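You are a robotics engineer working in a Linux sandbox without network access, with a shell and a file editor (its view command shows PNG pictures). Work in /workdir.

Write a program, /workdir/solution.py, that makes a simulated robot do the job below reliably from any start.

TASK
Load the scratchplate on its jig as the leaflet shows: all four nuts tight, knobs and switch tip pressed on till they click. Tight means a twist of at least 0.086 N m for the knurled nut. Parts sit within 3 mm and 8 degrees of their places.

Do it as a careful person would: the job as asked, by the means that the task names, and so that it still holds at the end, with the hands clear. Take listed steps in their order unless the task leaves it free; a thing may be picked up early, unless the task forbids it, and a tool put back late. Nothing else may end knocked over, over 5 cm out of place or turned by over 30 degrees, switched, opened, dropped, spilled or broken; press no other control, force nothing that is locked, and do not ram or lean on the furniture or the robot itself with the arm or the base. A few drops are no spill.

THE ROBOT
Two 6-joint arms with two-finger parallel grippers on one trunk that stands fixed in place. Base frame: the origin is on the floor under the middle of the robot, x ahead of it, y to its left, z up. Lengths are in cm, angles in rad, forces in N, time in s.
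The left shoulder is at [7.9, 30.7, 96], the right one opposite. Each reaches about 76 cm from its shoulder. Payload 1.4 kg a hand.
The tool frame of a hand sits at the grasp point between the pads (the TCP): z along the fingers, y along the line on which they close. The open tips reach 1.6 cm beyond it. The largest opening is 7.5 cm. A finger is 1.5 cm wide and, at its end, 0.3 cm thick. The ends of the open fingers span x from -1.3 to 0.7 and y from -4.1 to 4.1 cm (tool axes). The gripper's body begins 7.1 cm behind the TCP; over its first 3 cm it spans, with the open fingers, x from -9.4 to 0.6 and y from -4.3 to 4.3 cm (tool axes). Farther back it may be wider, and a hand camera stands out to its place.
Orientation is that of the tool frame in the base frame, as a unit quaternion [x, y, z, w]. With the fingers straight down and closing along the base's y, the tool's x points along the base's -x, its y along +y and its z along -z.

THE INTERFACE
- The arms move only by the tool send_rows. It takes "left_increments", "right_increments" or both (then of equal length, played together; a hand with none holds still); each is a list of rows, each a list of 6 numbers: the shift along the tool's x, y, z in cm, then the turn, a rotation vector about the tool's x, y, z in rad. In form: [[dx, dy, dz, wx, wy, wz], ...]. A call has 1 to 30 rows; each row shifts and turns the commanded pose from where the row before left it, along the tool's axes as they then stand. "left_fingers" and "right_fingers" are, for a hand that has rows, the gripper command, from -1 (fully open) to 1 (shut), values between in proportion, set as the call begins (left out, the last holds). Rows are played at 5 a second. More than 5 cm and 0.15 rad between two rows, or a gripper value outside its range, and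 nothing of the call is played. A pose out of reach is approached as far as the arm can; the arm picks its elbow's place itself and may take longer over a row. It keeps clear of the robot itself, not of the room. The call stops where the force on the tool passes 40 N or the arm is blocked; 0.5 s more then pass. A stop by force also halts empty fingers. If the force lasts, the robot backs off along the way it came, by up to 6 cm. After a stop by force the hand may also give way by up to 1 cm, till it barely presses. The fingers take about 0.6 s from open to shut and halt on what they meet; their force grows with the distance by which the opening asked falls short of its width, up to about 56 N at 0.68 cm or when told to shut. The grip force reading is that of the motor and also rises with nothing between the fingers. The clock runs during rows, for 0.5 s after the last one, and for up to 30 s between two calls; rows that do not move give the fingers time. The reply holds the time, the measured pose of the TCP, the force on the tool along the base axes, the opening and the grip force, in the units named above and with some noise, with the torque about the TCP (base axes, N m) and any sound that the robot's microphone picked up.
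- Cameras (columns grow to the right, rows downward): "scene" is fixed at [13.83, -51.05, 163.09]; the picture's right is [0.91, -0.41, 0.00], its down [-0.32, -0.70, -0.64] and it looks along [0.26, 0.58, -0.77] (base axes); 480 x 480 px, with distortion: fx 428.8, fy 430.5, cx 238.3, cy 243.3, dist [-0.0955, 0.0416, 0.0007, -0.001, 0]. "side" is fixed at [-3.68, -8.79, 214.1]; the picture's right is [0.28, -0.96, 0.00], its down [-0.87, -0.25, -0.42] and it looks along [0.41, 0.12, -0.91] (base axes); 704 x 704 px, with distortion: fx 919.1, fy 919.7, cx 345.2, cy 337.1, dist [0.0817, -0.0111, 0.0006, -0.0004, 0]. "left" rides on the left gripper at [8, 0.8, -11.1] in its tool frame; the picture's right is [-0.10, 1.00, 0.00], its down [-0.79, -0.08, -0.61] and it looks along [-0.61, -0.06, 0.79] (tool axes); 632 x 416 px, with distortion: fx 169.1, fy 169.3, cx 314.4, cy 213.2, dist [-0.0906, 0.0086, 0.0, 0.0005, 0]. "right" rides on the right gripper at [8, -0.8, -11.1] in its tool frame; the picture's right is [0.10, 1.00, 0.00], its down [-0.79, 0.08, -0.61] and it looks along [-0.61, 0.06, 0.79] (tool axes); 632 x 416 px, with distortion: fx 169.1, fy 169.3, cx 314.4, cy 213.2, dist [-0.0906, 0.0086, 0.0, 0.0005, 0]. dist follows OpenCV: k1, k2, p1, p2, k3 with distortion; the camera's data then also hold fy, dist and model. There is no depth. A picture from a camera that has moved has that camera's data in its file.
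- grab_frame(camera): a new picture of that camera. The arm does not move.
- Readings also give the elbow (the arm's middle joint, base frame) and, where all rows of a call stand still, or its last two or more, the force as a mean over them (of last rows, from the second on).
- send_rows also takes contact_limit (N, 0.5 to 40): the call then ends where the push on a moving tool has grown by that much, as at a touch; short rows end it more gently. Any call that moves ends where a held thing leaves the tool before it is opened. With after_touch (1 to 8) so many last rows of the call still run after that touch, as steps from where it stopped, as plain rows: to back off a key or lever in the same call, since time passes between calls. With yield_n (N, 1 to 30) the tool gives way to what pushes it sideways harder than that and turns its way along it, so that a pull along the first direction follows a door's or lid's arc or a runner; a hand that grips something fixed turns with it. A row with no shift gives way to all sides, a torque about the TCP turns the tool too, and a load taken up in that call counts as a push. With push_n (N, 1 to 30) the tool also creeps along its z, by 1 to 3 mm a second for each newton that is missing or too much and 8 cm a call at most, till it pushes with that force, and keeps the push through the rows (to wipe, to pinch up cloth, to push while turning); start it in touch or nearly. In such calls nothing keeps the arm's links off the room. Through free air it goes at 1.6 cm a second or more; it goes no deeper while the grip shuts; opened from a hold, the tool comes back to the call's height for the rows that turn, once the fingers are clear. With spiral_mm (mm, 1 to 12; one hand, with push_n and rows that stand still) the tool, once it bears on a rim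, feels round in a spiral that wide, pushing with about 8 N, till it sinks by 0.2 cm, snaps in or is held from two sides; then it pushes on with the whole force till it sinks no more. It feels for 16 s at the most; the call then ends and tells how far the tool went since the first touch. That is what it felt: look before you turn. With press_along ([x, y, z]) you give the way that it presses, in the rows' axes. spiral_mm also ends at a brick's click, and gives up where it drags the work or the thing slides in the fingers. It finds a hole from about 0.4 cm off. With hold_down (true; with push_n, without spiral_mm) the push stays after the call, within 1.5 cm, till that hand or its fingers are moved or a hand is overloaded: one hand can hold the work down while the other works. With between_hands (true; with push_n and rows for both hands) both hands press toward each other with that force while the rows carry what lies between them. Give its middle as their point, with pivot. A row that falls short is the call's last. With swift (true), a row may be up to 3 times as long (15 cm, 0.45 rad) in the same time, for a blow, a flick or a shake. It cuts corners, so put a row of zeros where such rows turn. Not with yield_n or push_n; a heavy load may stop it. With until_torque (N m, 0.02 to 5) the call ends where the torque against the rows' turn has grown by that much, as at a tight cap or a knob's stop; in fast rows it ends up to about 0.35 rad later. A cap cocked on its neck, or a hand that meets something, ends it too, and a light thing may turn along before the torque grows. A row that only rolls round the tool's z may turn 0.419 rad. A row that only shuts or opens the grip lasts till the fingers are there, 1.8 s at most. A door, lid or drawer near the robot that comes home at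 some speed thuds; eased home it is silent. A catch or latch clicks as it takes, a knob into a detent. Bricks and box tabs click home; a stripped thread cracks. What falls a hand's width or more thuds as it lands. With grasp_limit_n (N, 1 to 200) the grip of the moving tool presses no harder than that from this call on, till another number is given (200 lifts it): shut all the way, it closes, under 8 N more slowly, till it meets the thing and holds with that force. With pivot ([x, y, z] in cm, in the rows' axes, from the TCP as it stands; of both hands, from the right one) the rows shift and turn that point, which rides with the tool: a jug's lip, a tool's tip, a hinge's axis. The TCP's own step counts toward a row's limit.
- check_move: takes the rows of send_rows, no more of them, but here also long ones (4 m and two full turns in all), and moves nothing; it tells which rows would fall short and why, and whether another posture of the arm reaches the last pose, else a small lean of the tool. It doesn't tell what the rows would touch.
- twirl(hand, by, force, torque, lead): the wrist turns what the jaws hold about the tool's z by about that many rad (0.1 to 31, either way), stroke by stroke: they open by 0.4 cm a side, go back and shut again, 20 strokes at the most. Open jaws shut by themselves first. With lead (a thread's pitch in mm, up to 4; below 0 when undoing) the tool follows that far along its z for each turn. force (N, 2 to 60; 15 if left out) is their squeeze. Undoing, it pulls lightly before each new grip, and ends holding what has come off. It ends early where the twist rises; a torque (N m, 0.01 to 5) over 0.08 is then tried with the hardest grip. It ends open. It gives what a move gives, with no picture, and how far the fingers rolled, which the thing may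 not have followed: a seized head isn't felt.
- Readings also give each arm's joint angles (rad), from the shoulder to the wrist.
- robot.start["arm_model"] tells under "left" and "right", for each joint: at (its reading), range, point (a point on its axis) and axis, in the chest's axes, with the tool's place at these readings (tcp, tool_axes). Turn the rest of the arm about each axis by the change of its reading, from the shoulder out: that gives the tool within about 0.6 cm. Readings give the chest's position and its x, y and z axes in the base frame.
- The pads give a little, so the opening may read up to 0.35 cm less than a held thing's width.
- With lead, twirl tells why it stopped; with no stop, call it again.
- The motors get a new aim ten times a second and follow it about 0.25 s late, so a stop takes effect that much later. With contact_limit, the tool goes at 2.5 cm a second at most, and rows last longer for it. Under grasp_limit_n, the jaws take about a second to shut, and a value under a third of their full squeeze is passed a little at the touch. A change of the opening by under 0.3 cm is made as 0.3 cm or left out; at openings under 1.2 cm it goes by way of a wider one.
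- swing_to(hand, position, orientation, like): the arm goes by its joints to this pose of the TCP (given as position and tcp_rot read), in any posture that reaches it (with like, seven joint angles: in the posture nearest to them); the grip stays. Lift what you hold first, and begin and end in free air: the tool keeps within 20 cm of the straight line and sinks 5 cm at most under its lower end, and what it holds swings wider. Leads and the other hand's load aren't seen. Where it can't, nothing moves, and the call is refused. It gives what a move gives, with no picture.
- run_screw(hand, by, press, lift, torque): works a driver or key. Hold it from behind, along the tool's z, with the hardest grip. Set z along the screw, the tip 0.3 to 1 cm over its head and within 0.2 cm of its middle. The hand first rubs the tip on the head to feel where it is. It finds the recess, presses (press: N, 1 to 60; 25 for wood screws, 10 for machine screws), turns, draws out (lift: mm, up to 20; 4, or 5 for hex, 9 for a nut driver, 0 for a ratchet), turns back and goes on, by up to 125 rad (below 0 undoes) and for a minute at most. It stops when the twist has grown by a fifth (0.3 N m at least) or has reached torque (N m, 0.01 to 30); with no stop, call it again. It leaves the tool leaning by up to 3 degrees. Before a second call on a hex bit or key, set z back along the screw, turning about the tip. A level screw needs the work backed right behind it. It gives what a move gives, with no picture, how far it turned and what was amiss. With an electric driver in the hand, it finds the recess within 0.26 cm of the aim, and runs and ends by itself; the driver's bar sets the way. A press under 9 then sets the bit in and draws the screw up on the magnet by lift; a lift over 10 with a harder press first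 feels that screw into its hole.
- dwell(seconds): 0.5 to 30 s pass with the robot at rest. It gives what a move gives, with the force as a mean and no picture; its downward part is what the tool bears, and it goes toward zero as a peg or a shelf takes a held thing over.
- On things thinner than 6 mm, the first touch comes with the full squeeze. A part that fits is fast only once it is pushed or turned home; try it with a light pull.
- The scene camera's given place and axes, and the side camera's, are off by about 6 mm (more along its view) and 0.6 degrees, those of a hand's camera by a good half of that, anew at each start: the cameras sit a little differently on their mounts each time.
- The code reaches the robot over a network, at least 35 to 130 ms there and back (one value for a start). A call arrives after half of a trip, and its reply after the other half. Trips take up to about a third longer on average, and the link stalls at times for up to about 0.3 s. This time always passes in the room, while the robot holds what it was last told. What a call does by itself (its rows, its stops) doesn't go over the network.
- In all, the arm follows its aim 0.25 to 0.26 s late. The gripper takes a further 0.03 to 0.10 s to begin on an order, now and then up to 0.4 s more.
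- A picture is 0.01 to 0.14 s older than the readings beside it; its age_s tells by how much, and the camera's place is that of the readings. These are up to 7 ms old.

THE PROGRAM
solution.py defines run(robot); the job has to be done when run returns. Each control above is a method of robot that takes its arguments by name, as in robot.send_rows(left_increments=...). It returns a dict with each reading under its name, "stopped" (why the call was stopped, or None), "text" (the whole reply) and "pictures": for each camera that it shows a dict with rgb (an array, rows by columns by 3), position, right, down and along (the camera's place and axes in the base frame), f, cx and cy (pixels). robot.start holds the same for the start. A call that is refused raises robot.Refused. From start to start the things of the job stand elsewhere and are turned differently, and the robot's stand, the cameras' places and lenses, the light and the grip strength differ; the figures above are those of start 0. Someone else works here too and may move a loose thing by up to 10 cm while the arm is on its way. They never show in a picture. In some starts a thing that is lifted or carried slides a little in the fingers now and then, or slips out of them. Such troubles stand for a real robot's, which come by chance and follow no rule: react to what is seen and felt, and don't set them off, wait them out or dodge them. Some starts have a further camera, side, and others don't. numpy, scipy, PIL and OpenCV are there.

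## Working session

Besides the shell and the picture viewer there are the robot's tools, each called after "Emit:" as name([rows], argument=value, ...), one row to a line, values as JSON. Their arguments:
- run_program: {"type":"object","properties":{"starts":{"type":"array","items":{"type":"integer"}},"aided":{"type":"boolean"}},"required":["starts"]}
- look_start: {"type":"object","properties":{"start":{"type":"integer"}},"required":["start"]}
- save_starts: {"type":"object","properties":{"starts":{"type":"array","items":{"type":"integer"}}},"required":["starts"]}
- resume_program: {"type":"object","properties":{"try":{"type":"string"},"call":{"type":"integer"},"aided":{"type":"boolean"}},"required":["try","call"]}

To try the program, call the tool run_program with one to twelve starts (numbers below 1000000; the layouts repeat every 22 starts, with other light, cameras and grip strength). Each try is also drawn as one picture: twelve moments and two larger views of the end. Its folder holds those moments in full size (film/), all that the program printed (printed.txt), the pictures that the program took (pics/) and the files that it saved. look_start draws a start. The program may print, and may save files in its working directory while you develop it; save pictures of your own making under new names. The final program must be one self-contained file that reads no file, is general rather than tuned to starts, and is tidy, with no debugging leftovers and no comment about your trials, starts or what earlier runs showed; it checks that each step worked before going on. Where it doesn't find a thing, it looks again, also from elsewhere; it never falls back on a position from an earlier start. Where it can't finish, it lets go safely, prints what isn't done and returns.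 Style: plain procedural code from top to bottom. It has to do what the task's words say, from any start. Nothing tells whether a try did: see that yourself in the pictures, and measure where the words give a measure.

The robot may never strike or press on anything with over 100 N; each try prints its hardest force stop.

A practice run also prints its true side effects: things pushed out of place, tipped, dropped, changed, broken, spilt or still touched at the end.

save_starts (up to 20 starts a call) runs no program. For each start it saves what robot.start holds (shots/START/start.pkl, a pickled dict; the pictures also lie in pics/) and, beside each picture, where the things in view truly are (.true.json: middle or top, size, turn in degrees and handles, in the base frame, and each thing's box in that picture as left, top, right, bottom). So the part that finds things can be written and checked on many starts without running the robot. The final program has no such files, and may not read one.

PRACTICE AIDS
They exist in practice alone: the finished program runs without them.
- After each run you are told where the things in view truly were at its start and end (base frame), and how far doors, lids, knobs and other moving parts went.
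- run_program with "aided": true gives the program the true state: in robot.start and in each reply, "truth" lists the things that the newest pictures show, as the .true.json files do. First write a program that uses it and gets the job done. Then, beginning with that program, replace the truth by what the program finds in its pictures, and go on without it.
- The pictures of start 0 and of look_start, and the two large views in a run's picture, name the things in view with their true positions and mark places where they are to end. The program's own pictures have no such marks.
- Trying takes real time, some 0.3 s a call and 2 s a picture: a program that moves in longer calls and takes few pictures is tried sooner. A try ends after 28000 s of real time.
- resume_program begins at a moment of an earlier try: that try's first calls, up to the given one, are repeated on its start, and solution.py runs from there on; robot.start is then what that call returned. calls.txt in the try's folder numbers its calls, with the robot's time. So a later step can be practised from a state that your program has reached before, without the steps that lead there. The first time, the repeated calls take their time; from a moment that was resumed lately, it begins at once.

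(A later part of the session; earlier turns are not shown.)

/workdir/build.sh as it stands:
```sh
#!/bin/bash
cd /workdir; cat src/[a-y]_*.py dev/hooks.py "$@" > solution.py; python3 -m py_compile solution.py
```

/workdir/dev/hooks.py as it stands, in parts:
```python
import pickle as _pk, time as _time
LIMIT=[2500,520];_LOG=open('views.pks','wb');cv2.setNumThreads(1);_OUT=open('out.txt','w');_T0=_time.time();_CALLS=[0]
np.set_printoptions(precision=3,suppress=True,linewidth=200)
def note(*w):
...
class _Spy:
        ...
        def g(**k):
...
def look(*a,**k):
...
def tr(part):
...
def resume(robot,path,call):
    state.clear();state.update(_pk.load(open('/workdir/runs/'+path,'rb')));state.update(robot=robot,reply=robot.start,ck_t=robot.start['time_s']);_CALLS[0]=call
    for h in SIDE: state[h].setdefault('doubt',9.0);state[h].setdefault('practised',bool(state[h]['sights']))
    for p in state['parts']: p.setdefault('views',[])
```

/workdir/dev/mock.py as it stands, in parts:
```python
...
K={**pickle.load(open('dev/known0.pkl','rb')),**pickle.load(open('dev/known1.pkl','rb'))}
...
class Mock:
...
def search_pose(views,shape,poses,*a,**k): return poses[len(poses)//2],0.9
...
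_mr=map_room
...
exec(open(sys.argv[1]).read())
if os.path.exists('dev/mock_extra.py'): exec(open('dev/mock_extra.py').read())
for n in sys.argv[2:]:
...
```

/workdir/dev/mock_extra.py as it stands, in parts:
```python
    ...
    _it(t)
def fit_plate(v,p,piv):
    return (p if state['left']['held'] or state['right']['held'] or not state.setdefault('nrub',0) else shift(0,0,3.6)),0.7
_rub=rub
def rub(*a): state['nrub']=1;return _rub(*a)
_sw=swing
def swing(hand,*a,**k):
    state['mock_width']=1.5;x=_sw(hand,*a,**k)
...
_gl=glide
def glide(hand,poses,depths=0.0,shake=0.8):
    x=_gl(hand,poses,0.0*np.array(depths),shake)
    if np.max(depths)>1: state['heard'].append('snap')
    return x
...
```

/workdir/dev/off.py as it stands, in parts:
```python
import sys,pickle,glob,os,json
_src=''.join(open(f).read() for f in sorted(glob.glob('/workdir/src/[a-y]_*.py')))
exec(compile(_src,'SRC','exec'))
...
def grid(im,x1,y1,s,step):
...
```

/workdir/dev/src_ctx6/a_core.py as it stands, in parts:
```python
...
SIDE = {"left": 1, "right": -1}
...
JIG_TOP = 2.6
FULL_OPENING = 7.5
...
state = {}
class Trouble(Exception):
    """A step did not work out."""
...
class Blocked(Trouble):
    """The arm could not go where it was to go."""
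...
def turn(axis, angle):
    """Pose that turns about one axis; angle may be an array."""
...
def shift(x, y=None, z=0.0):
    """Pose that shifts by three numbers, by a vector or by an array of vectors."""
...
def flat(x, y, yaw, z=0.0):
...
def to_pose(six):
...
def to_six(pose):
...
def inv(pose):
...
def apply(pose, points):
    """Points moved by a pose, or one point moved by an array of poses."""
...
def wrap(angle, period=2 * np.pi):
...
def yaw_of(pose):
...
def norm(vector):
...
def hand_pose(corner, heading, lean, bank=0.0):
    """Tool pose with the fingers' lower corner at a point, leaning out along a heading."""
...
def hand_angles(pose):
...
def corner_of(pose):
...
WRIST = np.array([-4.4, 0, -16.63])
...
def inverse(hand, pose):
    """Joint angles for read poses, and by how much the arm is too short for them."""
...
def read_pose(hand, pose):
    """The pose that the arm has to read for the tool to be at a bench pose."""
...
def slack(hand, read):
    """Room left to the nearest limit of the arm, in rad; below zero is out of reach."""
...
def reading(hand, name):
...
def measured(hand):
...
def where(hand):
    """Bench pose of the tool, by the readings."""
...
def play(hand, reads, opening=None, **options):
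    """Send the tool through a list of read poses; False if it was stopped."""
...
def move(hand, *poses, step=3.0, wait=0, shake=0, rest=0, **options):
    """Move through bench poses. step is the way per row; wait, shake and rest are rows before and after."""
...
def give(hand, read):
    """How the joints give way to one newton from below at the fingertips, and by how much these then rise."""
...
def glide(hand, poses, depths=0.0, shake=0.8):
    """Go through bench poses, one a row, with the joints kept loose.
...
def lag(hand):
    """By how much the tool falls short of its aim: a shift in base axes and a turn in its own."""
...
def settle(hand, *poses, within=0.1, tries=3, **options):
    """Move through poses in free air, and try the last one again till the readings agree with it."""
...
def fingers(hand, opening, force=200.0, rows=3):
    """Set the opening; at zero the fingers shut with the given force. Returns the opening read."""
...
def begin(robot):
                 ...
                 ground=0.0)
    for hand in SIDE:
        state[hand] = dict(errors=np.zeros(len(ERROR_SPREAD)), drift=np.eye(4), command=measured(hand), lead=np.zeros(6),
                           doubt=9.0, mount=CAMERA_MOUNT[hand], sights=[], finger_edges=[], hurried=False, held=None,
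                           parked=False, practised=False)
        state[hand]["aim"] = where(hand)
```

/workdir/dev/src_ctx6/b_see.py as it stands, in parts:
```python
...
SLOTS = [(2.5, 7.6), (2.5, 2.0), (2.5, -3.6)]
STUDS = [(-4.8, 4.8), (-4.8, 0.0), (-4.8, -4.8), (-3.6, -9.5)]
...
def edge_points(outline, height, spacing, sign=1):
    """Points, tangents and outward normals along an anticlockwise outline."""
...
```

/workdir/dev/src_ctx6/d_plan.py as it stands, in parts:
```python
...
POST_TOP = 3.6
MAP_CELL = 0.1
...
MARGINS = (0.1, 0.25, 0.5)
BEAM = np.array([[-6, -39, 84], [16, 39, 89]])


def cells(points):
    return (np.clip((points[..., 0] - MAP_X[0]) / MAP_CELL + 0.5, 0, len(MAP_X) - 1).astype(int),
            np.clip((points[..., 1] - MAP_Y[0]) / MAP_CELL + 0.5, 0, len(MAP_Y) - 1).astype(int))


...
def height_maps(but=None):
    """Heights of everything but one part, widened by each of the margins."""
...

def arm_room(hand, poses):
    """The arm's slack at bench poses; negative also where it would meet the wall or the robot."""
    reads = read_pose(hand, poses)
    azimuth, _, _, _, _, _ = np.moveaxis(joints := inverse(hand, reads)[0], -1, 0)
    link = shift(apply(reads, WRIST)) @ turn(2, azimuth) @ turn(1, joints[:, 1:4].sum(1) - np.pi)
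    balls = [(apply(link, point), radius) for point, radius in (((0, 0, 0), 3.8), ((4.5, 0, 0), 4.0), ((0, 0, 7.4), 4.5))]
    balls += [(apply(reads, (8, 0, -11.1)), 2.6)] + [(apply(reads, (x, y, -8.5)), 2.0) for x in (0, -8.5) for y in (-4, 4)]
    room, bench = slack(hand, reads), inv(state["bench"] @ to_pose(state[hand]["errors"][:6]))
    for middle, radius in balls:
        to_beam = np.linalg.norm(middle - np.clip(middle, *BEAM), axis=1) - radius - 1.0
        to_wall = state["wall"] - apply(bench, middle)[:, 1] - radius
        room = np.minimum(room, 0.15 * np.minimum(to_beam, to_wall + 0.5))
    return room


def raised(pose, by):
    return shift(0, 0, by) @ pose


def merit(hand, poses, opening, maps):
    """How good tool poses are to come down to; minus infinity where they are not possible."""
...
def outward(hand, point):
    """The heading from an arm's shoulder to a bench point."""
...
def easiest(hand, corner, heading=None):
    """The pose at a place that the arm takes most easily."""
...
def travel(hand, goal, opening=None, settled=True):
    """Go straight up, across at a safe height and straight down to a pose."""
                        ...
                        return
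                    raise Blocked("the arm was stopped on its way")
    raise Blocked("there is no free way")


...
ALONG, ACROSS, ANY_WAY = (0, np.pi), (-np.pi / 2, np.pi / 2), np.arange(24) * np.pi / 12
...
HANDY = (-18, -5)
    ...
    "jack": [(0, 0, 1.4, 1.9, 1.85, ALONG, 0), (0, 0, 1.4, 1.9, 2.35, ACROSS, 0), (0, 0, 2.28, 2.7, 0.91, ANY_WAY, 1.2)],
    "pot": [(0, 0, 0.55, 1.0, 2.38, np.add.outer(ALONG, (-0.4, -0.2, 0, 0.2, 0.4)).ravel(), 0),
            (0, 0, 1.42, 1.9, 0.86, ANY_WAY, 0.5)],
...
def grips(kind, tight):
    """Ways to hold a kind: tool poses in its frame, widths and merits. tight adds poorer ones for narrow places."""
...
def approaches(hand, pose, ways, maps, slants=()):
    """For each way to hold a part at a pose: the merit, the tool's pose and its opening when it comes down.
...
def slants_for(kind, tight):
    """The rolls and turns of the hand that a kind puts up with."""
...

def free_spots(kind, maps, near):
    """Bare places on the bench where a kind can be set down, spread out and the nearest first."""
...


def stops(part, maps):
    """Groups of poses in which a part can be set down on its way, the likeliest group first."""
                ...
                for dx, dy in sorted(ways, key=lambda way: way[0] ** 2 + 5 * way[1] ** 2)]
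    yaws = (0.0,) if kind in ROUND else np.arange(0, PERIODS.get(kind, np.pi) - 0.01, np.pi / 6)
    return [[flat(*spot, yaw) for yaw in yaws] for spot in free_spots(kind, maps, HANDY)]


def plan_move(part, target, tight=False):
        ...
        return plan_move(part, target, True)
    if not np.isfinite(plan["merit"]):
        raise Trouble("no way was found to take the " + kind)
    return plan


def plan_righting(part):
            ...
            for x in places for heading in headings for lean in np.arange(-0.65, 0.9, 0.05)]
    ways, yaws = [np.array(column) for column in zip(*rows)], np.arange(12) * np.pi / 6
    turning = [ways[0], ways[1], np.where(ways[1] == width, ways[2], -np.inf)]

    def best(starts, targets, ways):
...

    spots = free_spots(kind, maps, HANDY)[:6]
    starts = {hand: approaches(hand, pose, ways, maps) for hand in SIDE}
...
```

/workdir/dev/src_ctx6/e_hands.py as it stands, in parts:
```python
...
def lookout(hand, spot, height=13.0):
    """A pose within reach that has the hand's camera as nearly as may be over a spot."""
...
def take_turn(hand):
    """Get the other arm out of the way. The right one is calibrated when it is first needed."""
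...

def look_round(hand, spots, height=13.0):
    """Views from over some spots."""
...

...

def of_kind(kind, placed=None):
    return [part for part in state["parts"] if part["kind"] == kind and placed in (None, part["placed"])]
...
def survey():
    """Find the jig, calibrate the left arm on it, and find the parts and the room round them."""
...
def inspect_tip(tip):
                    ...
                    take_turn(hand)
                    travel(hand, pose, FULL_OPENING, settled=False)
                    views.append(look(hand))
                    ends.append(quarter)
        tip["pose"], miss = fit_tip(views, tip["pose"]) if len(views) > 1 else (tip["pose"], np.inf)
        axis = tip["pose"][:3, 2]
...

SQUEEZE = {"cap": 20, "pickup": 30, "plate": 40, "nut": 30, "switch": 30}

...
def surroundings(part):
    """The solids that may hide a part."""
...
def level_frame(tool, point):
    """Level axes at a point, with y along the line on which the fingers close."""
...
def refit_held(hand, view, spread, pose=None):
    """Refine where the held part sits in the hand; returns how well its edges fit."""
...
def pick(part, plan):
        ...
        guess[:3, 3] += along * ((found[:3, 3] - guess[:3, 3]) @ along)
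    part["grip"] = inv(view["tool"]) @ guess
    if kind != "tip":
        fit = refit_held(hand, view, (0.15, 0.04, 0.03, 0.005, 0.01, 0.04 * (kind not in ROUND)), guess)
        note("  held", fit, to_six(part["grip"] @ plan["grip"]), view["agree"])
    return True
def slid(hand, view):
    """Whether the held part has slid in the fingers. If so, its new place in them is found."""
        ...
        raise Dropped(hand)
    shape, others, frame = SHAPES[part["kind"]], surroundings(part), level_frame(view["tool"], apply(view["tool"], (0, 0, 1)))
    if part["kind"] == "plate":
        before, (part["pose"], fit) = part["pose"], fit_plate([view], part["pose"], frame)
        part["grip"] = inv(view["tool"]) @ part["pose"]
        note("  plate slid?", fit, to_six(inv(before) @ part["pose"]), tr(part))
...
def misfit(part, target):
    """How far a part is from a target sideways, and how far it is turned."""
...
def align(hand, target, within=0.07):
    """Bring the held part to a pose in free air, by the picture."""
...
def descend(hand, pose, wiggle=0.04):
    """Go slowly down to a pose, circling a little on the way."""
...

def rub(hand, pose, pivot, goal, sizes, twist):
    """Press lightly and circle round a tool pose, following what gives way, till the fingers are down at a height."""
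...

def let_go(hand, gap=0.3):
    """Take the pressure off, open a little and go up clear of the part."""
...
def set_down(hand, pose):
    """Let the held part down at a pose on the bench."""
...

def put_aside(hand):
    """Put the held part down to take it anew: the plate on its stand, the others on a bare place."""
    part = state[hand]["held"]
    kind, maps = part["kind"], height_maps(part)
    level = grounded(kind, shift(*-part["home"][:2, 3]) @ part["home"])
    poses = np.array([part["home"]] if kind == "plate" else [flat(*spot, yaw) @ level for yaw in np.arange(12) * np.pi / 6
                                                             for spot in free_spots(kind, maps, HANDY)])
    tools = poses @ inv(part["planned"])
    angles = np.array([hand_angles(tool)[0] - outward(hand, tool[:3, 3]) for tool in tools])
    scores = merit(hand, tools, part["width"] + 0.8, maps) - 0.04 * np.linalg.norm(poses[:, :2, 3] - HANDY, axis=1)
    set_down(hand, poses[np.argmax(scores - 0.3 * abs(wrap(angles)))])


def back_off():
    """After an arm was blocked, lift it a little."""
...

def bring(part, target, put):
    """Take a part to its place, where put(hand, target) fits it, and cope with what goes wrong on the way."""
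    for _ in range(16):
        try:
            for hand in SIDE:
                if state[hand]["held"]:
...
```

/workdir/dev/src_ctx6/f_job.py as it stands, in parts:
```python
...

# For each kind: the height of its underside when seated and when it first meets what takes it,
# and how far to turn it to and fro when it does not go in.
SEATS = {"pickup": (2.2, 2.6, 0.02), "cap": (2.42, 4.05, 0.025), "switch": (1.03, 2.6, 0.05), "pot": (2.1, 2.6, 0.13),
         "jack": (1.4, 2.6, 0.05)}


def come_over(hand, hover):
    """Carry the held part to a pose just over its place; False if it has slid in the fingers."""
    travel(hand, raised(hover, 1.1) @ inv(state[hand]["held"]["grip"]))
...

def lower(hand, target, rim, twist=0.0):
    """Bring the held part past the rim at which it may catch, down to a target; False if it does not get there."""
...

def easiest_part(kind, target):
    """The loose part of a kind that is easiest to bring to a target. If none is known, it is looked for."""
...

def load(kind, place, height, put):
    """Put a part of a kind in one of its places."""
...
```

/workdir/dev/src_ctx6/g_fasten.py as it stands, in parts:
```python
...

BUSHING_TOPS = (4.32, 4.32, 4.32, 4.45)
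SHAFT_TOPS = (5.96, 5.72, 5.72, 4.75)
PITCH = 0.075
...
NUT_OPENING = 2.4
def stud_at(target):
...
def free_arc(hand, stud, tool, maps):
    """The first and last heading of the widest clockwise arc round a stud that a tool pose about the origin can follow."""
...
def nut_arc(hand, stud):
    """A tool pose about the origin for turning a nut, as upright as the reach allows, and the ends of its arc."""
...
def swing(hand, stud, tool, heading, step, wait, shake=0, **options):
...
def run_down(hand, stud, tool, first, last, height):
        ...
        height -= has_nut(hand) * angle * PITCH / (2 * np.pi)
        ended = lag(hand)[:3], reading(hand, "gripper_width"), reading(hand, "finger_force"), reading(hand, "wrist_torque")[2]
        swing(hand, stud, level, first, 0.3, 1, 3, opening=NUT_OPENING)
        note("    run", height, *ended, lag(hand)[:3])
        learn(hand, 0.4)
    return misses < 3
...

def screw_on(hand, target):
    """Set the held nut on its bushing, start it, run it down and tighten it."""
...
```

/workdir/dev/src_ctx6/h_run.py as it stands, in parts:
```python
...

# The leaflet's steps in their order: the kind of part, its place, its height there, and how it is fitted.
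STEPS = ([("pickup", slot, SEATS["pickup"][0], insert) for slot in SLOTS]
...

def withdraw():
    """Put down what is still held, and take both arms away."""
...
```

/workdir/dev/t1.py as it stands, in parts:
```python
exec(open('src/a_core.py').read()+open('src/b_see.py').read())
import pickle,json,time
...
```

```bash
cd /workdir && cp -r src dev/src_ctx7 && python3 - <<'EOF'
import re
def sub(path, old, new, count=1):
    s=open(path).read()
    assert s.count(old)>=1, (path, old[:60])
    open(path,'w').write(s.replace(old,new,count))
def cut(path, start, end, new):
    s=open(path).read();i=s.index(start);j=s.index(end,i) if end else len(s)
    open(path,'w').write(s[:i]+new+s[j:])

sub('src/a_core.py','parked=False, practised=False)','parked=False, practised=False, barred=[])')

D='src/d_plan.py'
sub(D,'BEAM = np.array([[-6, -39, 84], [16, 39, 89]])\n',
'''
# The robot's own beam and its left pedestal as boxes, and balls round the wrist and round the hand.
ROBOT_BOXES = np.array([[(-6, -42.6, 78.7), (15.1, 42.6, 85)], [(-6, 24.4, 80), (9.6, 35.6, 98.5)]])
WRIST_BALLS = [((0, 0, 0), 4.0), ((4.5, 0, 0), 4.0), ((0, 0, 7.4), 4.0)]
HAND_BALLS = [((8.5, 0, -11.5), 3.0)] + [((x, side * y, z), radius) for side in (1, -1) for x, y, z, radius in (
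    (0, 4, -8.5, 3.4), (-8.5, 4, -8.5, 3.4), (0, 3.5, 0.5, 2.4), (-3, 4.5, -4, 2.55))]
''')
cut(D,'def arm_room(','def raised(','''def arm_room(hand, poses):
    """The arm's slack at bench poses; negative also where it would meet the wall or the robot, or was blocked lately."""
    reads = read_pose(hand, poses)
    joints = inverse(hand, reads)[0]
    link = shift(apply(reads, WRIST)) @ turn(2, joints[:, 0]) @ turn(1, joints[:, 1:4].sum(1) - np.pi)
    room, bench = slack(hand, reads), inv(state["bench"] @ to_pose(state[hand]["errors"][:6]))
    for frames, balls in ((link, WRIST_BALLS), (reads, HAND_BALLS)):
        for point, radius in balls:
            middle = apply(frames, point)
            mirrored = middle * [1, SIDE[hand], 1]
            gaps = [np.linalg.norm(mirrored - np.clip(mirrored, *block), axis=1) - 0.3 for block in ROBOT_BOXES]
            gaps.append(state["wall"] - apply(bench, middle)[:, 1] + (0.3 if frames is link else 1.8))
            room = np.minimum(room, 0.15 * (np.min(gaps, 0) - radius))
    for posture in state[hand]["barred"]:
        room = np.minimum(room, np.linalg.norm(joints - posture, axis=1) - 0.08)
    return room


''')
sub(D,'''                    raise Blocked("the arm was stopped on its way")
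    raise Blocked("there is no free way")
''','''                    raise barring(hand, goal, "the arm was stopped on its way")
    raise barring(hand, goal, "there is no free way")


def barring(hand, goal, why):
    """Keep the planning away from a pose that the arm did not get to; returns the exception that says so."""
    state[hand]["barred"].append(inverse(hand, read_pose(hand, goal))[0])
    return Blocked(why)


def back_off():
    """After an arm was blocked, move it a little: up if it is low, else to where it has most room."""
    for hand in SIDE:
        if not state[hand]["parked"]:
            here = where(hand)
            ways = np.array([(0, 0, 3)] if corner_of(here)[2] < 7 else
                            [(x, y, z) for x in (-2, 0, 2) for y in (-2, 0, 2) for z in (0, 2)])
            way = state["bench"][:3, :3] @ ways[np.argmax(arm_room(hand, shift(ways) @ here))]
            play(hand, [shift(way * share) @ state[hand]["command"] for share in (0.3, 0.7, 1, 1)])
            state[hand]["aim"] = where(hand)
''')
cut(D,'def free_spots(','def stops(','''def free_places(kind, stance, maps, count=10):
    """Poses in which a kind, standing as it does about the origin, fits on the bare bench: a group for each handy spot."""
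    room = cv2.distanceTransform((state["bare"] & (maps[0] == 0)).astype(np.uint8), cv2.DIST_L2, 3) * MAP_CELL
    points = points_of(kind, stance)[:, :2]
    outline = edge_points(points[ConvexHull(points).vertices], 0, 0.6)[:, 0]
    spots = np.stack(np.meshgrid(np.arange(-27, 6.0), np.arange(-46, 18.0), indexing="ij"), -1).reshape(-1, 2)
    spots, yaws = spots[room[cells(spots)] > 0.8], np.arange(12) * np.pi / 6
    gaps = np.array([room[cells(spots[:, None] + apply(turn(2, yaw), outline)[:, :2])].min(1) for yaw in yaws]).T
    costs = np.linalg.norm(spots - HANDY, axis=1) - 5 * np.minimum(gaps, 2.0).mean(1)
    chosen = []
    for k in np.argsort(costs):
        if len(chosen) < count and gaps[k].max() > 0.5 and all(norm(spots[k] - spots[other]) > 5.5 for other in chosen):
            chosen.append(k)
    return [flat(*spots[k], yaws[gaps[k] > 0.5]) @ stance for k in chosen]


''')
sub(D,'''    yaws = (0.0,) if kind in ROUND else np.arange(0, PERIODS.get(kind, np.pi) - 0.01, np.pi / 6)
    return [[flat(*spot, yaw) for yaw in yaws] for spot in free_spots(kind, maps, HANDY)]
''','''    period = 0.1 if kind in ROUND else PERIODS.get(kind, np.pi)
    return [group[(yaw_of(group) + 0.01) % (2 * np.pi) < period] for group in free_places(kind, np.eye(4), maps)]
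''')
sub(D,'''    ways, yaws = [np.array(column) for column in zip(*rows)], np.arange(12) * np.pi / 6
''','''    ways = [np.array(column) for column in zip(*rows)]
''')
cut(D,'    spots = free_spots(kind, maps, HANDY)[:6]','    if not np.isfinite(plan["merit"]):\n        raise Trouble("no way was found to stand','''    groups, rising = free_places(kind, lying, maps, 6), inv(lying) @ standing
    starts = {hand: approaches(hand, pose, ways, maps) for hand in SIDE}
    plan = best(starts, [stop @ rising for group in groups for stop in group], turning)
    starts = {hand: approaches(hand, pose, ways, maps, [(0, -0.3), (0, 0.3)]) for hand in SIDE}
    for group in groups:
        for stop in group if plan["merit"] < -3.5 else ():
            first = best(starts, [stop], ways)
            if first["merit"] - 1.5 > plan["merit"]:
                onward = best({hand: approaches(hand, stop, ways, maps) for hand in SIDE}, group @ rising, turning)
                if min(first["merit"], onward["merit"]) - 1.5 > plan["merit"]:
                    plan = dict(first, merit=min(first["merit"], onward["merit"]) - 1.5)
''')

E='src/e_hands.py'
cut(E,'def look_round(','def of_kind(','''def view_from(hand, pose, opening=FULL_OPENING):
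    """A list with the view from a pose; it is empty if the arm does not get there."""
    try:
        travel(hand, pose, opening, settled=False)
    except Blocked:
        back_off()
        return []
    return [look(hand)]


def look_round(hand, spots, height=13.0):
    """Views from over some spots."""
    take_turn(hand)
    return [view for spot in spots for view in view_from(hand, lookout(hand, spot, height))]


def practise(hand):
    """Views of the jig in varied postures, which teach the arm its errors."""
    views = []
    for corner, heading, opening in (((-2, -4, 8), -0.5, 5.0), ((2, 4, 8), 0.4, 3.5), ((-12, -8, 9), 0.7, 7.5),
                                     ((-14, 2, 9), -0.9, 6.0), ((-16, -14, 9), 1.3, 7.5)):
        pose = easiest(hand, corner, heading)
        if arm_room(hand, pose[None])[0] > 0.1:
            views += view_from(hand, pose, opening)
    return views


''')
sub(E,'''                    travel(hand, pose, FULL_OPENING, settled=False)
                    views.append(look(hand))
                    ends.append(quarter)
''','''                    views += view_from(hand, pose)
                    ends = (ends + [quarter])[:len(views)]
''')
sub(E,'SQUEEZE = {"cap": 20, "pickup": 30, "plate": 40, "nut": 30, "switch": 30}','SQUEEZE = {"cap": 20, "pickup": 30, "plate": 55, "nut": 30, "switch": 30}')
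sub(E,'''    part["grip"] = inv(view["tool"]) @ guess
    if kind != "tip":
        fit = refit_held(hand, view, (0.15, 0.04, 0.03, 0.005, 0.01, 0.04 * (kind not in ROUND)), guess)
''','''    if kind not in ("plate", "tip"):
        frame = level_frame(view["tool"], apply(view["tool"], (0, 0, 1)))
        forth, yaw = (grid.ravel() for grid in np.meshgrid(np.linspace(-0.4, 0.4, 17), np.linspace(-0.25, 0.25, 11) * (kind == "pot")))
        guess = search_pose([view], SHAPES[kind], frame @ flat(forth, 0, yaw) @ inv(frame) @ guess, surroundings(part))[0]
    part["grip"] = inv(view["tool"]) @ guess
    if kind != "tip":
        fit = refit_held(hand, view, (0.15, 0.04, 0.03, 0.005, 0.01, 0.04 * (kind not in ROUND)), guess)
''')
sub(E,'''    shape, others, frame = SHAPES[part["kind"]], surroundings(part), level_frame(view["tool"], apply(view["tool"], (0, 0, 1)))
    if part["kind"] == "plate":''','''    shape, others, frame = SHAPES[part["kind"]], surroundings(part), level_frame(view["tool"], apply(view["tool"], (0, 0, 1)))
    if part["kind"] == "tip":
        return False
    if part["kind"] == "plate":''')
cut(E,'def rub(','def let_go(','')
cut(E,'def put_aside(','def bring(','''def put_aside(hand):
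    """Put the held part down to take it anew: on a bare place, or else where it was taken from."""
    part = state[hand]["held"]
    kind, maps, home = part["kind"], height_maps(part), part["home"]
    level = grounded(kind, shift(*-home[:2, 3]) @ home)
    poses = np.vstack([home[None]] + ([] if kind == "plate" else free_places(kind, level, maps)))
    tools = poses @ inv(part["planned"])
    angles = np.array([hand_angles(tool)[0] - outward(hand, tool[:3, 3]) for tool in tools])
    scores = merit(hand, tools, part["width"] + 0.8, maps) - 0.04 * np.linalg.norm(poses[:, :2, 3] - HANDY, axis=1)
    scores[0] = -20
    set_down(hand, poses[np.argmax(scores - 0.3 * abs(wrap(angles)))])


''')
sub(E,'''    for _ in range(16):
        try:
            for hand in SIDE:''','''    for hand in SIDE:
        state[hand]["barred"] = []
    for _ in range(16):
        try:
            for hand in SIDE:''')
sub(D,'np.add.outer(ALONG, (-0.4, -0.2, 0, 0.2, 0.4)).ravel()','np.add.outer(ALONG, (-0.2, 0, 0.2)).ravel()')

F='src/f_job.py'
cut(F,'# For each kind: the height','def come_over(','''# For each kind: the height of its underside when seated and when it first meets what takes it,
# and how far to turn it to and fro when it does not go in.
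SEATS = {"pickup": (2.2, 2.6, 0.012), "cap": (2.42, 4.05, 0.012), "switch": (1.03, 2.6, 0.04), "pot": (2.1, 2.6, 0.06),
         "jack": (1.4, 2.6, 0.04)}
HOLE_GRID = np.stack(np.meshgrid(*[np.linspace(-0.48, 0.48, 25)] * 2, indexing="ij"), -1)


''')
cut(F,'def lower(','def easiest_part(','''def next_spot(tries):
    """Where to aim for a hole, from its supposed place, after tries that missed: pairs of the aim and the spot touched."""
    chance = (1 + (HOLE_GRID ** 2).sum(-1) / 0.07) ** -3
    for _, touched in tries:
        chance = chance * (1 - 0.85 * np.exp(-((HOLE_GRID - touched[:2]) ** 2).sum(-1) / 0.013))
    likeliest = HOLE_GRID.reshape(-1, 2)[np.argmax(cv2.GaussianBlur(chance, (0, 0), 1.5))]
    return likeliest - sum((touched[:2] - aim for aim, touched in tries[-4:]), np.zeros(2)) / (len(tries[-4:]) + 1.5)


def peck(hand, tool, lift, depth):
    """Lift the hand, come down at a pose and press lightly there."""
    path = [raised(state[hand]["aim"], lift + 0.12), raised(tool, lift), raised(tool, lift)] if lift else []
    path += [raised(tool, z) for z in (0.2, 0.05, -0.12, -0.12, -0.12)]
    glide(hand, path, [0] * (len(path) - 2) + [depth / 2, depth], 0.5)
    carry(hand, where(hand))


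def lower(hand, target, rim, twist=0.0):
    """Bring the held part past the rim at which it may catch, down to a target; False if it does not get there."""
    part, tries = state[hand]["held"], []
    drop = rim - target[2, 3]
    on_rim, hover = raised(target, drop), raised(target, drop + 0.2)
    if not come_over(hand, hover):
        return False
    lifted = True
    for attempt in range(18):
        aim, yaw = next_spot(tries), twist * min(attempt / 3, 2) * np.sin(2.4 * attempt)
        peck(hand, shift(*aim) @ on_rim @ turn(2, yaw) @ inv(part["grip"]), 0 if lifted else 0.35, 0.3)
        touched = part["pose"][:3, 3] - on_rim[:3, 3]
        note("    peck", aim, yaw, touched)
        entered = touched[2] < max([-0.21] + [spot[2] - 0.25 for _, spot in tries])
        tries.append((aim, touched))
        if entered:
            descend(hand, shift(*touched[:2]) @ raised(target, -0.15) @ turn(2, yaw) @ inv(part["grip"]), 0.06)
            view = look(hand, steady=False)
            note("  down", to_six(inv(target) @ part["pose"]), view["agree"], tr(part))
            if part["pose"][2, 3] < target[2, 3] + min(0.3, 0.45 * drop) and misfit(part, target)[0] < 0.5:
                return True
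        lifted = entered or attempt % 6 == 5
        if lifted:
            move(hand, raised(hover, 0.2) @ inv(part["grip"]), step=0.4, rest=2)
            if slid(hand, look(hand)):
                return False
            align(hand, hover)
    return False


def sits(hand, part, target):
    """Whether a part that was let go is down in its place. If it is caught higher up, its pose is corrected."""
    view, kind = look(hand), part["kind"]
    edges = shown_edges(view, SHAPES[kind], target, surroundings(part))
    edges = edges[(apply(target, edges[:, 0])[:, 2] > JIG_TOP + 0.5) & (edges[:, 1, 2] == 0)]
    size, drop = abs(points_of(kind, np.eye(4))).max(0), SEATS[kind][1] - target[2, 3]
    seated = search_pose([view], edges, nudges(raised(target, 0.08), 0.08, 5))[1]
    poses = [target @ shift(0, 0, lift) @ turn(axis, share * min(lift / size[1 - axis], 0.3))
             for lift in (0.45, 0.6, 0.9, 1.2, 1.6) for axis, share in ((0, 0), (0, -1), (0, 1), (1, -1), (1, 1)) if lift < drop + 0.15]
    found, caught = max((search_pose([view], edges, nudges(pose, 0.08, 5)) for pose in poses), key=lambda fit: fit[1])
    note("  sits?", seated, caught, to_six(inv(target) @ found), tr(part))
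    doubted = caught > seated + 0.06 and not part.get("doubted")
    part.update(pose=found if doubted else target, doubted=True)
    return not doubted


def insert(hand, target):
    """Lower the held part into its pocket, or a cap over its pickup, and let go."""
    part = state[hand]["held"]
    if not lower(hand, target, *SEATS[part["kind"]][1:]):
        return False
    let_go(hand)
    return sits(hand, part, target)


''')
cut(F,'def load(',None,'''def load(kind, target, put):
    """Put a part of a kind in one of its places."""
    bring(easiest_part(kind, target), target, put)


# --------------------------------------------------------------- the plate

PLATE_TOP = 3.85
BUSHING_TOPS = (4.32, 4.32, 4.32, 4.45)
HOLE_MIDDLES = np.c_[STUDS + SLOTS, np.zeros(7)]


def tilted(height):
    """The plate's pose at a height over the studs, with its far side raised so that the fingers stay clear of the caps."""
    return shift(-4.8, 0, height + 0.12) @ turn(1, -0.11) @ shift(4.8, 0, -0.12)


def held_plate(hand, steady=True):
    """Look where the held plate is; returns how well its edges fit and where its stud holes are."""
    plate, view = state[hand]["held"], look(hand, steady)
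    plate["pose"], fit = fit_plate([view], plate["pose"], level_frame(view["tool"], apply(view["tool"], (0, 0, 1))))
    plate["grip"] = inv(view["tool"]) @ plate["pose"]
    holes = apply(plate["pose"], HOLE_MIDDLES[:4] + [0, 0, 0.12]) - HOLE_MIDDLES[:4] - [0, 0, 0.12]
    note("  plate", fit, holes.mean(0), holes[:, 2], to_six(plate["pose"])[3:], view["agree"], tr(plate))
    return fit, holes


def plate_is_handy(hand):
    """Whether the hand can bring the plate down, as it now lies in the fingers."""
    plate = state[hand]["held"]
    return np.isfinite(merit(hand, (tilted(4.6) @ inv(plate["grip"]))[None], plate["width"], height_maps(plate))[0])


def thread_plate(hand):
    """Lower the held plate over the shafts; False if it has slid too far in the fingers."""
    plate = state[hand]["held"]
    travel(hand, tilted(6.7) @ inv(plate["grip"]))
    for _ in range(14):
        fit, holes = held_plate(hand)
        aside, highest = np.linalg.norm(holes[:, :2], axis=1).max(), holes[:3, 2].max()
        if fit < 0.42 or not plate_is_handy(hand):
            return False
        if highest < 5.5 and aside < 0.35:
            return True
        if 6.0 < highest < 6.45 and aside < 0.11:
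            descend(hand, tilted(5.1) @ inv(plate["grip"]), 0.02)
        else:
            settle(hand, raised(state[hand]["aim"], max(0, 6.2 - highest)), tilted(6.2) @ inv(plate["grip"]),
                   step=0.5, within=0.06, tries=2)
    return False


def hook_plate(hand):
    """Peck with the threaded plate till its holes have passed the rims of the bushings."""
    plate, tries = state[hand]["held"], []
    settle(hand, tilted(4.7) @ inv(plate["grip"]), step=0.3, within=0.07, tries=2)
    held_plate(hand)
    for _ in range(24):
        aim = np.clip(next_spot(tries), -0.25, 0.25)
        tool = shift(*aim) @ tilted(4.32) @ inv(plate["grip"])
        glide(hand, [raised(state[hand]["aim"], 0.6)] * bool(tries) + [raised(tool, z) for z in (0.35, 0.35, 0.2, 0.1)]
              + [shift(0.05 * np.cos(2 * k), 0.05 * np.sin(2 * k), -0.05 * k) @ tool for k in range(7)] + [raised(tool, -0.35)], 0.0, 0.5)
        fit, holes = held_plate(hand, False)
        note("    peck", aim)
        if (holes[:, 2] < np.array(BUSHING_TOPS) - 0.13).all() or fit < 0.42 or not plate_is_handy(hand):
            return
        tries.append((aim, holes.mean(0)))


def fingertips_on(hand, point):
    """The most upright pose in which the open fingers stand on the plate to both sides of a point."""
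    leans = np.arange(0.1, 0.95, 0.05)
    poses = hand_pose(point, 0.0, leans)
    return poses[np.argmax(merit(hand, raised(poses, 0.1), 4.9, height_maps(of_kind("plate")[0])) - leans)]


def knead(hand, plate, spot, size, phase):
    """Press lightly on the plate with the fingertips, and drag it to and fro through its place in ever other directions."""
    touch = apply(plate["pose"], [*spot, 0.25])
    tool = fingertips_on(hand, [*spot, touch[2]])
    on_plate = shift(*(touch[:2] - spot)) @ tool
    travel(hand, raised(on_plate, 0.5))
    glide(hand, [raised(on_plate, 0.2), on_plate, on_plate, on_plate, tool, tool], [0, 0, 0.2, 0.3, 0.3, 0.3], 0.5)
    steps = np.arange(1, 25)
    ways, angles = size * np.sin(steps * np.pi / 4), phase + 0.14 * steps
    glide(hand, shift(ways * np.cos(angles), ways * np.sin(angles)) @ tool, 0.3 - 0.12 * np.sin(steps * np.pi / 2) ** 2, 0.5)
    note("    knead", spot, size, corner_of(where(hand))[2] - touch[2], lag(hand)[:3])
    if corner_of(where(hand))[2] < touch[2] - 0.17:
        descend(hand, raised(tool, PLATE_TOP - 0.3 - touch[2]), 0.1)
    move(hand, raised(tool, 0.7), step=0.4)


def lay_plate(hand, _):
    """Put the plate on, and work it down over the bushings and the caps with the fingertips."""
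    plate, target = state[hand]["held"], shift(0, 0, POST_TOP)
    if not thread_plate(hand):
        return False
    hook_plate(hand)
    let_go(hand)
    plate["pose"] = raised(target, 0.35)
    state["ground"] = np.maximum(state["ground"], np.float32(1.3) * state["stand"])
    for attempt in range(14):
        try:
            travel(hand, fingertips_on(hand, (-4.0, 0, 7.2)), 4.9)
            found, fit = fit_plate([look(hand)], plate["pose"], plate["pose"])
            plate["pose"] = found if fit > 0.45 else raised(target, 0.5)
            rises = apply(plate["pose"], HOLE_MIDDLES)[:, 2] - POST_TOP
            note("  laid", fit, to_six(inv(target) @ plate["pose"]), rises, tr(plate))
            if rises.max() < 0.22 and misfit(plate, target)[0] < 0.25:
                plate["pose"] = target
                return True
            spots = [(-4.5, 0), (-4.3, -4.8)] if rises[:4].max() > 0.55 and attempt % 4 < 3 else [(-2.4, 2.0), (2.5, 2.0), (-2.4, -3.6)]
            knead(hand, plate, np.array(spots[attempt % len(spots)]), (0.25, 0.4, 0.55)[attempt % 3], 1.3 * attempt)
        except Blocked:
            back_off()
    raise Trouble("the plate does not go down")
''')

G='src/g_fasten.py'
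sub(G,'BUSHING_TOPS = (4.32, 4.32, 4.32, 4.45)\nSHAFT_TOPS = (5.96, 5.72, 5.72, 4.75)','SHAFT_TOPS = (5.96, 5.72, 5.72)')
cut(G,'def screw_on(',None,'''def set_on_bushing(hand, target):
    """Bring the held nut down on its bushing, over the shaft where there is one."""
    index = stud_at(target)
    if index < len(SHAFT_TOPS):
        return lower(hand, target, SHAFT_TOPS[index])
    if not come_over(hand, raised(target, 0.35)):
        return False
    return descend(hand, raised(target, -0.15) @ inv(state[hand]["held"]["grip"]), 0.02)


def screw_on(hand, target):
    """Set the held nut on its bushing, start it, run it down and tighten it."""
    nut, index = state[hand]["held"], stud_at(target)
    stud, top = STUDS[index], BUSHING_TOPS[index]
    tool = inv(nut["grip"])
    tool = turn(2, -hand_angles(tool)[0]) @ shift(0, 0, top) @ tool
    first, last = free_arc(hand, stud, tool, height_maps(nut))
    if first > last:
        target = flat(*stud, yaw_of(turn(2, first) @ tool @ nut["grip"]), top)
    if not set_on_bushing(hand, target):
        return False
    if first > last:
        swing(hand, stud, raised(tool, -0.15), last, 0.12, 0)
    let_go(hand)
    nut["pose"], height = target, top - 0.02
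    for _ in range(4):
        try:
            tool, first, last = nut_arc(hand, stud)
            note("  arc", hand_angles(tool), first, last)
            start = flat(*stud, first) @ tool
            travel(hand, raised(start, 1.6), NUT_OPENING)
            nut_height(hand, nut, stud)
            settle(hand, raised(start, 0.3), within=0.08)
            tight = run_down(hand, stud, tool, first, last, height) and tighten(hand, stud, tool, first, last)
            move(hand, raised(state[hand]["aim"], 1.6), step=0.6, rest=2)
        except Blocked:
            fingers(hand, NUT_OPENING)
            back_off()
            continue
        height, fit = nut_height(hand, nut, stud)
        if tight:
            nut["pose"] = shift(*stud, PLATE_TOP)
            return True
        if fit < 0.2:
            state["parts"] = [part for part in state["parts"] if part is not nut]
            return False
    raise Trouble("a nut does not get tight")


def clicked():
    return any("snap" in sound or "click" in sound for sound in state["heard"])


def press_on(hand, target):
    """Put the held knob or tip on its shaft and press, harder and harder, till it clicks."""
    part, state["heard"] = state[hand]["held"], []
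    if not lower(hand, target, SHAFT_TOPS[stud_at(target)]) and not clicked():
        return False
    start, rise = where(hand), give(hand, measured(hand))[1]
    for force in range(5, 36, 3):
        carry(hand, where(hand))
        if clicked() or misfit(part, target)[0] > 0.7:
            break
        glide(hand, [raised(start, corner_of(where(hand))[2] - corner_of(start)[2])] * 2, force * rise, 0.4)
        note("    press", force, where(hand)[:3, 3] - start[:3, 3], part["pose"][2, 3], reading(hand, "ft_force"))
    if not clicked():
        move(hand, where(hand), raised(where(hand), 2.0), step=0.5)
        return False
    let_go(hand)
    part["pose"] = raised(target, -0.1)
    look(hand)
    note("  pressed on", tr(part))
    return True
''')
sub(G,'''        ended = lag(hand)[:3], reading(hand, "gripper_width"), reading(hand, "finger_force"), reading(hand, "wrist_torque")[2]
''','')
sub(G,'''        note("    run", height, *ended, lag(hand)[:3])
''','')
H='src/h_run.py'
cut(H,"# The leaflet's steps",'def withdraw(','''# The leaflet's steps in their order: the kind of part, the pose to bring it to, and how it is fitted there.
STEPS = ([(kind, shift(*slot, SEATS[kind][0]), insert) for kind in ("pickup", "cap") for slot in SLOTS]
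         + [(kind, shift(*STUDS[k], SEATS[kind][0]), insert) for kind, k in (("pot", 1), ("pot", 2), ("jack", 3), ("switch", 0))]
         + [("plate", tilted(4.1), lay_plate)]
         + [("nut", shift(*stud, top), screw_on) for stud, top in zip(STUDS, BUSHING_TOPS)]
         + [(kind, shift(*STUDS[k], height), press_on) for kind, k, height in (("tip", 0, 5.5), ("knob", 1, 4.6), ("knob", 2, 4.6))])


''')
sub('dev/hooks.py',"state[h].setdefault('doubt',9.0);","state[h].setdefault('doubt',9.0);state[h].setdefault('barred',[]);")
sub('dev/hooks.py','LIMIT=[2500,520]','LIMIT=[3300,620]')
M='dev/mock_extra.py'
cut(M,'def fit_plate(','_sw=swing','''def fit_plate(v,p,piv):
    return (p if state['left']['held'] or state['right']['held'] or not state.setdefault('nrub',0) else shift(0,0,3.6)),0.7
_rub=knead
def knead(*a): state['nrub']=1;return _rub(*a)
def shown_edges(*a): return np.zeros((3,3,3))
''')
sub(M,'''    x=_gl(hand,poses,0.0*np.array(depths),shake)
''','''    x=_gl(hand,poses if np.max(depths)!=0.3 else list(poses)+[raised(poses[-1],-0.2)],0.0,shake)
''')
EOF
grep -n "free_spots\|rub(" src/*.py; time python3 dev/mock.py dev/empty.py 35 30 27 2>&1 | cut -c1-400
```

```text
== 35 [64. 22.]
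   pickup 57   pickup 84   pickup 116   cap 145   cap 176   cap 235   pot 263   pot 331   jack 391   switch 418   plate 499   nut 574   nut 649   nut 725   nut 796   tip 908   knob 940   knob 970The scratchplate is loaded.
   calls 358 pics 163 robot 975s cpu 35s
== 30 [50. 28.]
   pickup 59   pickup 88   pickup 121   cap 150   cap 176   cap 208   pot 232   pot 256   jack 282   switch 308   plate 361   nut 437   nut 514   nut 593   nut 671   tip 782   knob 821   knob 860The scratchplate is loaded.
   calls 313 pics 147 robot 864s cpu 33s
== 27 [60. 23.]
   pickup 57   pickup 88   pickup 120   cap 146   cap 175   cap 203   pot 235   pot 287   jack 312   switch 340   plate 392   nut 470   nut 548   nut 625   nut 704   tip 849   knob 881   knob 912The scratchplate is loaded.
   calls 325 pics 154 robot 917s cpu 36s
real	1m43.946s
user	1m43.831s
sys	0m0.204s
```

```bash
cd /workdir && (python3 dev/mock.py dev/empty.py 23 24 26 28 31 > /tmp/m1.txt 2>&1 &) ; python3 dev/mock.py dev/empty.py 32 33 36 43 > /tmp/m2.txt 2>&1; sleep 45; cat /tmp/m1.txt /tmp/m2.txt | cut -c1-330; ls shots | tr '\n' ' '
```

```text
== 23 [65. 23.]
   pickup 60   pickup 85Stopped because no way was found to take the pickup. Not done: pickup, cap, cap, cap, pot, pot, jack, switch, plate, nut, nut, nut, nut, tip, knob, knob.
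   calls 37 pics 25 robot 90s cpu 9s
== 24 [64. 23.]
   pickup 58   pickup 108   pickup 167   cap 198   cap 227   cap 257   pot 331   pot 359   jack 390   switch 418   plate 499   nut 574   nut 654   nut 729   nut 803   tip 888   knob 919   knob 950The scratchplate is loaded.
   calls 344 pics 158 robot 954s cpu 29s
== 26 [65. 23.]
   pickup 59   pickup 85   pickup 112   cap 143   cap 178   cap 211   pot 236   pot 265   jack 294   switch 325   plate 415   nut 494   nut 571   nut 647   nut 723   tip 828   knob 861   knob 898The scratchplate is loaded.
   calls 323 pics 149 robot 902s cpu 28s
== 28 [65. 23.]
   pickup 58   pickup 91   pickup 118   cap 146   cap 173   cap 201   pot 227   pot 255   jack 283   switch 313   plate 402   nut 476   nut 552   nut 628   nut 707   tip 803   knob 834   knob 866The scratchplate is loaded.
   calls 321 pics 154 robot 870s cpu 33s
== 31 [65. 27.]
   pickup 62   pickup 88   pickup 122   cap 151   cap 179   cap 209   pot 235   pot 285   jack 314   switch 347   plate 399   nut 474   nut 551   nut 627   nut 699   tip 804   knob 835   knob 867The scratchplate is loaded.
   calls 315 pics 150 robot 870s cpu 40s
== 32 [54. 29.]
   pickup 57   pickup 82   pickup 107   cap 137   cap 165   cap 195   pot 222   pot 254   jack 282   switch 309   plate 362   nut 438   nut 515   nut 592   nut 667   tip 772   knob 809   knob 846The scratchplate is loaded.
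   calls 309 pics 147 robot 851s cpu 37s
== 33 [65. 23.]
   pickup 57   pickup 83   pickup 109   cap 139   cap 168   cap 196   pot 221   pot 250   jack 276   switch 303   plate 395   nut 472   nut 549   nut 626   nut 699   tip 768   knob 799   knob 830The scratchplate is loaded.
   calls 309 pics 149 robot 834s cpu 25s
== 36 [55. 23.]
   pickup 59   pickup 91   pickup 120   cap 145   cap 172   cap 199   pot 225   pot 263   jack 297   switch 326   plate 379   nut 455   nut 532   nut 608   nut 684   tip 768   knob 804   knob 838The scratchplate is loaded.
   calls 304 pics 142 robot 842s cpu 30s
== 43 [59. 23.]
   pickup 57   pickup 82   pickup 110   cap 139   cap 167   cap 199   pot 273   pot 332   jack 359   switch 387   plate 440   nut 516   nut 594   nut 671   nut 749   tip 840   knob 871   knob 905The scratchplate is loaded.
   calls 330 pics 152 robot 909s cpu 35s
0 1 10 11 12 13 14 15 16 17 18 19 2 20 21 3 4 5 6 7 8 9 
```

```bash
cd /workdir && cat > dev/d1.py <<'EOF'
def main(robot):
    begin(robot);survey()
    for p in state['parts']: print(p['kind'],p['pose'][:2,3].round(1),round(float(yaw_of(p['pose'])),2))
    for step in STEPS[:2]: load(*step)
    part=of_kind('pickup',False)[0];maps=height_maps(part);ways=grips('pickup',True)
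    for hand in SIDE:
        s=approaches(hand,part['pose'],ways,maps,slants_for('pickup',True));print(hand,np.sort(s[0])[-3:],np.isfinite(s[0]).sum())
        k=np.argmax(s[0]);print(hand_angles(part['pose']@s[1][k]))
    G=stops(part,maps);print([(g[0][:2,3],len(g)) for g in G])
    im=np.dstack([state['bare']*120,np.clip(maps[0]*60,0,255),np.clip(maps[0]*20,0,255)]).astype('u1')[::-1,::-1]
    cv2.imwrite('v/a.png',im)
EOF
V=1 python3 dev/mock.py dev/d1.py 23 2>&1 | grep -v "peck\|align\|slid\|lag\|fit\|held\|down\|sits" | cut -c1-600
```

```text
== 23 [65. 23.]
plate [  0.1 -32. ] 0.0
cap [-20.9  -2.6] -0.06
cap [ -8.6 -16.4] 0.16
cap [-18.7 -13.7] 0.03
pickup [-15.9   9.6] 0.37
pickup [-16.8  -8.2] -0.08
pickup [-0.7 17.7] 0.02
jack [-24.4 -24.8] 2.03
pot [-13. -42.] -2.78
pot [-12.8 -26.1] 1.63
knob [-11.2 -21.3] 0.0
knob [-15.7 -17.4] 0.0
strip [-20.5 -27.1] 1.57
nut [-20.6 -23.1] -0.0
nut [-20.6 -30.8] -0.0
nut [-20.6 -27. ] -0.0
nut [-20.7 -19.6] -0.0
switch [-10.9 -32.5] 2.47
tip [-10.7 -38. ] 0.76
    plan pickup left True -0.44
    pick pickup left [ 0.368  0.7   -0.   ]
    plan pickup left True -0.44
    pick pickup left [-0.082  0.7   -0.   ]
left [-inf -inf -inf] 0
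[ 0.023 -0.6   -0.   ]
right [-inf -inf -inf] 0
[ 0.023 -0.6   -0.   ]
[(array([-15.,  -7.]), 5), (array([-16.,   4.]), 6), (array([-13.,  -1.]), 3), (array([-21.,  -8.]), 1), (array([-18.,  10.]), 6), (array([-11., -11.]), 1), (array([-22.,   5.]), 1), (array([-14.,  14.]), 6), (array([-12.,   8.]), 1), (array([-15., -22.]), 1)]
   calls 35 pics 25 robot 85s cpu 8s
```

View /workdir/v/a.png

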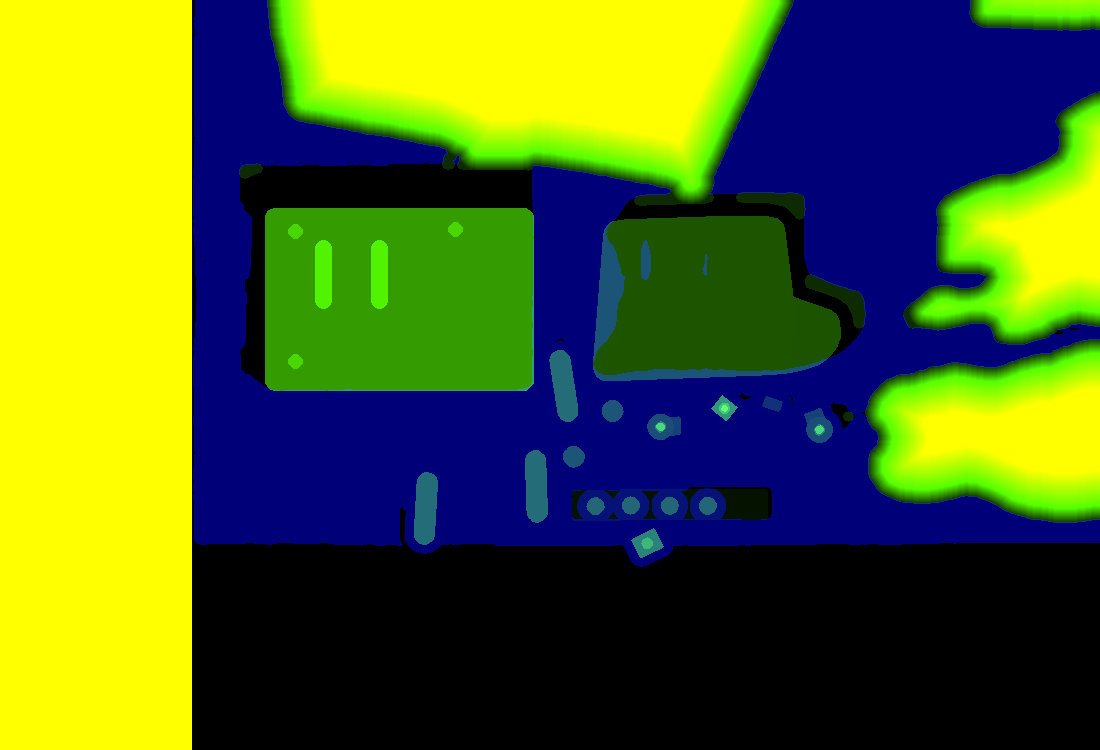

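```bash
cd /workdir && cat > dev/ed.py <<'EOF'
def sub(path, old, new, count=1):
    s=open(path).read()
    assert s.count(old)>=1, (path, old[:60])
    open(path,'w').write(s.replace(old,new,count))
def cut(path, start, end, new):
    s=open(path).read();i=s.index(start);j=s.index(end,i) if end else len(s)
    open(path,'w').write(s[:i]+new+s[j:])
A,B,C,D,E,F,G,H=['/workdir/src/'+n+'.py' for n in 'a_core b_see c_parts d_plan e_hands f_job g_fasten h_run'.split()]
EOF
python3 - <<'EOF'
exec(open('/workdir/dev/ed.py').read())
cut(D,"# The robot's own beam","\n\ndef cells","""# The robot's own beam and its left pedestal as boxes. Balls round the wrist and round the hand: their middles, and
# the radii that they need toward the robot and toward the wall.
ROBOT_BOXES = np.array([[(-6, -42.6, 78.7), (15.1, 42.6, 85)], [(-6, 24.4, 80), (9.6, 35.6, 98.5)]])
WRIST_BALLS = [((0, 0, 0), 4.3, 3.3), ((4.5, 0, 0), 4.3, 3.5), ((0, 0, 7.4), 4.3, 4.0)]
HAND_BALLS = [((8.5, 0, -11.5), 3.3, 2.1)] + [((x, side * y, z), *radii) for side in (1, -1) for x, y, z, *radii in (
    (0, 4, -8.5, 3.7, 1.5), (-8.5, 4, -8.5, 3.7, 1.5), (0, 3.5, 0.5, 2.7, -np.inf), (-3, 4.5, -4, 2.85, -np.inf))]
""")
cut(D,'        for point, radius in balls:','    for posture in','''        for point, to_robot, to_wall in balls:
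            middle = apply(frames, point)
            mirrored = middle * [1, SIDE[hand], 1]
            gaps = [np.linalg.norm(mirrored - np.clip(mirrored, *block), axis=1) - to_robot for block in ROBOT_BOXES]
            room = np.minimum(room, 0.15 * np.min(gaps + [state["wall"] - apply(bench, middle)[:, 1] - to_wall], 0))
''')
EOF
cat > dev/m18.py <<'EOF'
exec(open('/workdir/dev/mock.py').read().split("for n in sys.argv[2:]:")[0])
S=pickle.load(open('runs/019_start18/state.pkl','rb'));C0=sorted(glob.glob('runs/019_start18/ck*.pkl'));print(C0)
V=views('019_start18');V=[v for v in V if v['hand']=='left'][:13]
P0=[v for v in views('019_start18') if v.get('parts')][0]['parts']
K['x']=P0;RUN='x';BENCH=V[0]['bench']
def map_room(v): _mr(V)
r=Mock(pickle.load(open('shots/18/start.pkl','rb')));main(r);print(r.n,r.r['time_s'])
EOF
(python3 dev/mock.py dev/empty.py 23 > /tmp/m1.txt 2>&1 &); python3 dev/m18.py dev/empty.py 2>&1 | cut -c1-500; sleep 10; cat /tmp/m1.txt
```

```text
[]
Traceback (most recent call last):
  File "/workdir/dev/m18.py", line 4, in <module>
    P0=[v for v in views('019_start18') if v.get('parts')][0]['parts']
       ~~~~~~~~~~~~~~~~~~~~~~~~~~~~~~~~~~~~~~~~~~~~~~~~~~~^^^
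IndexError: list index out of range
```

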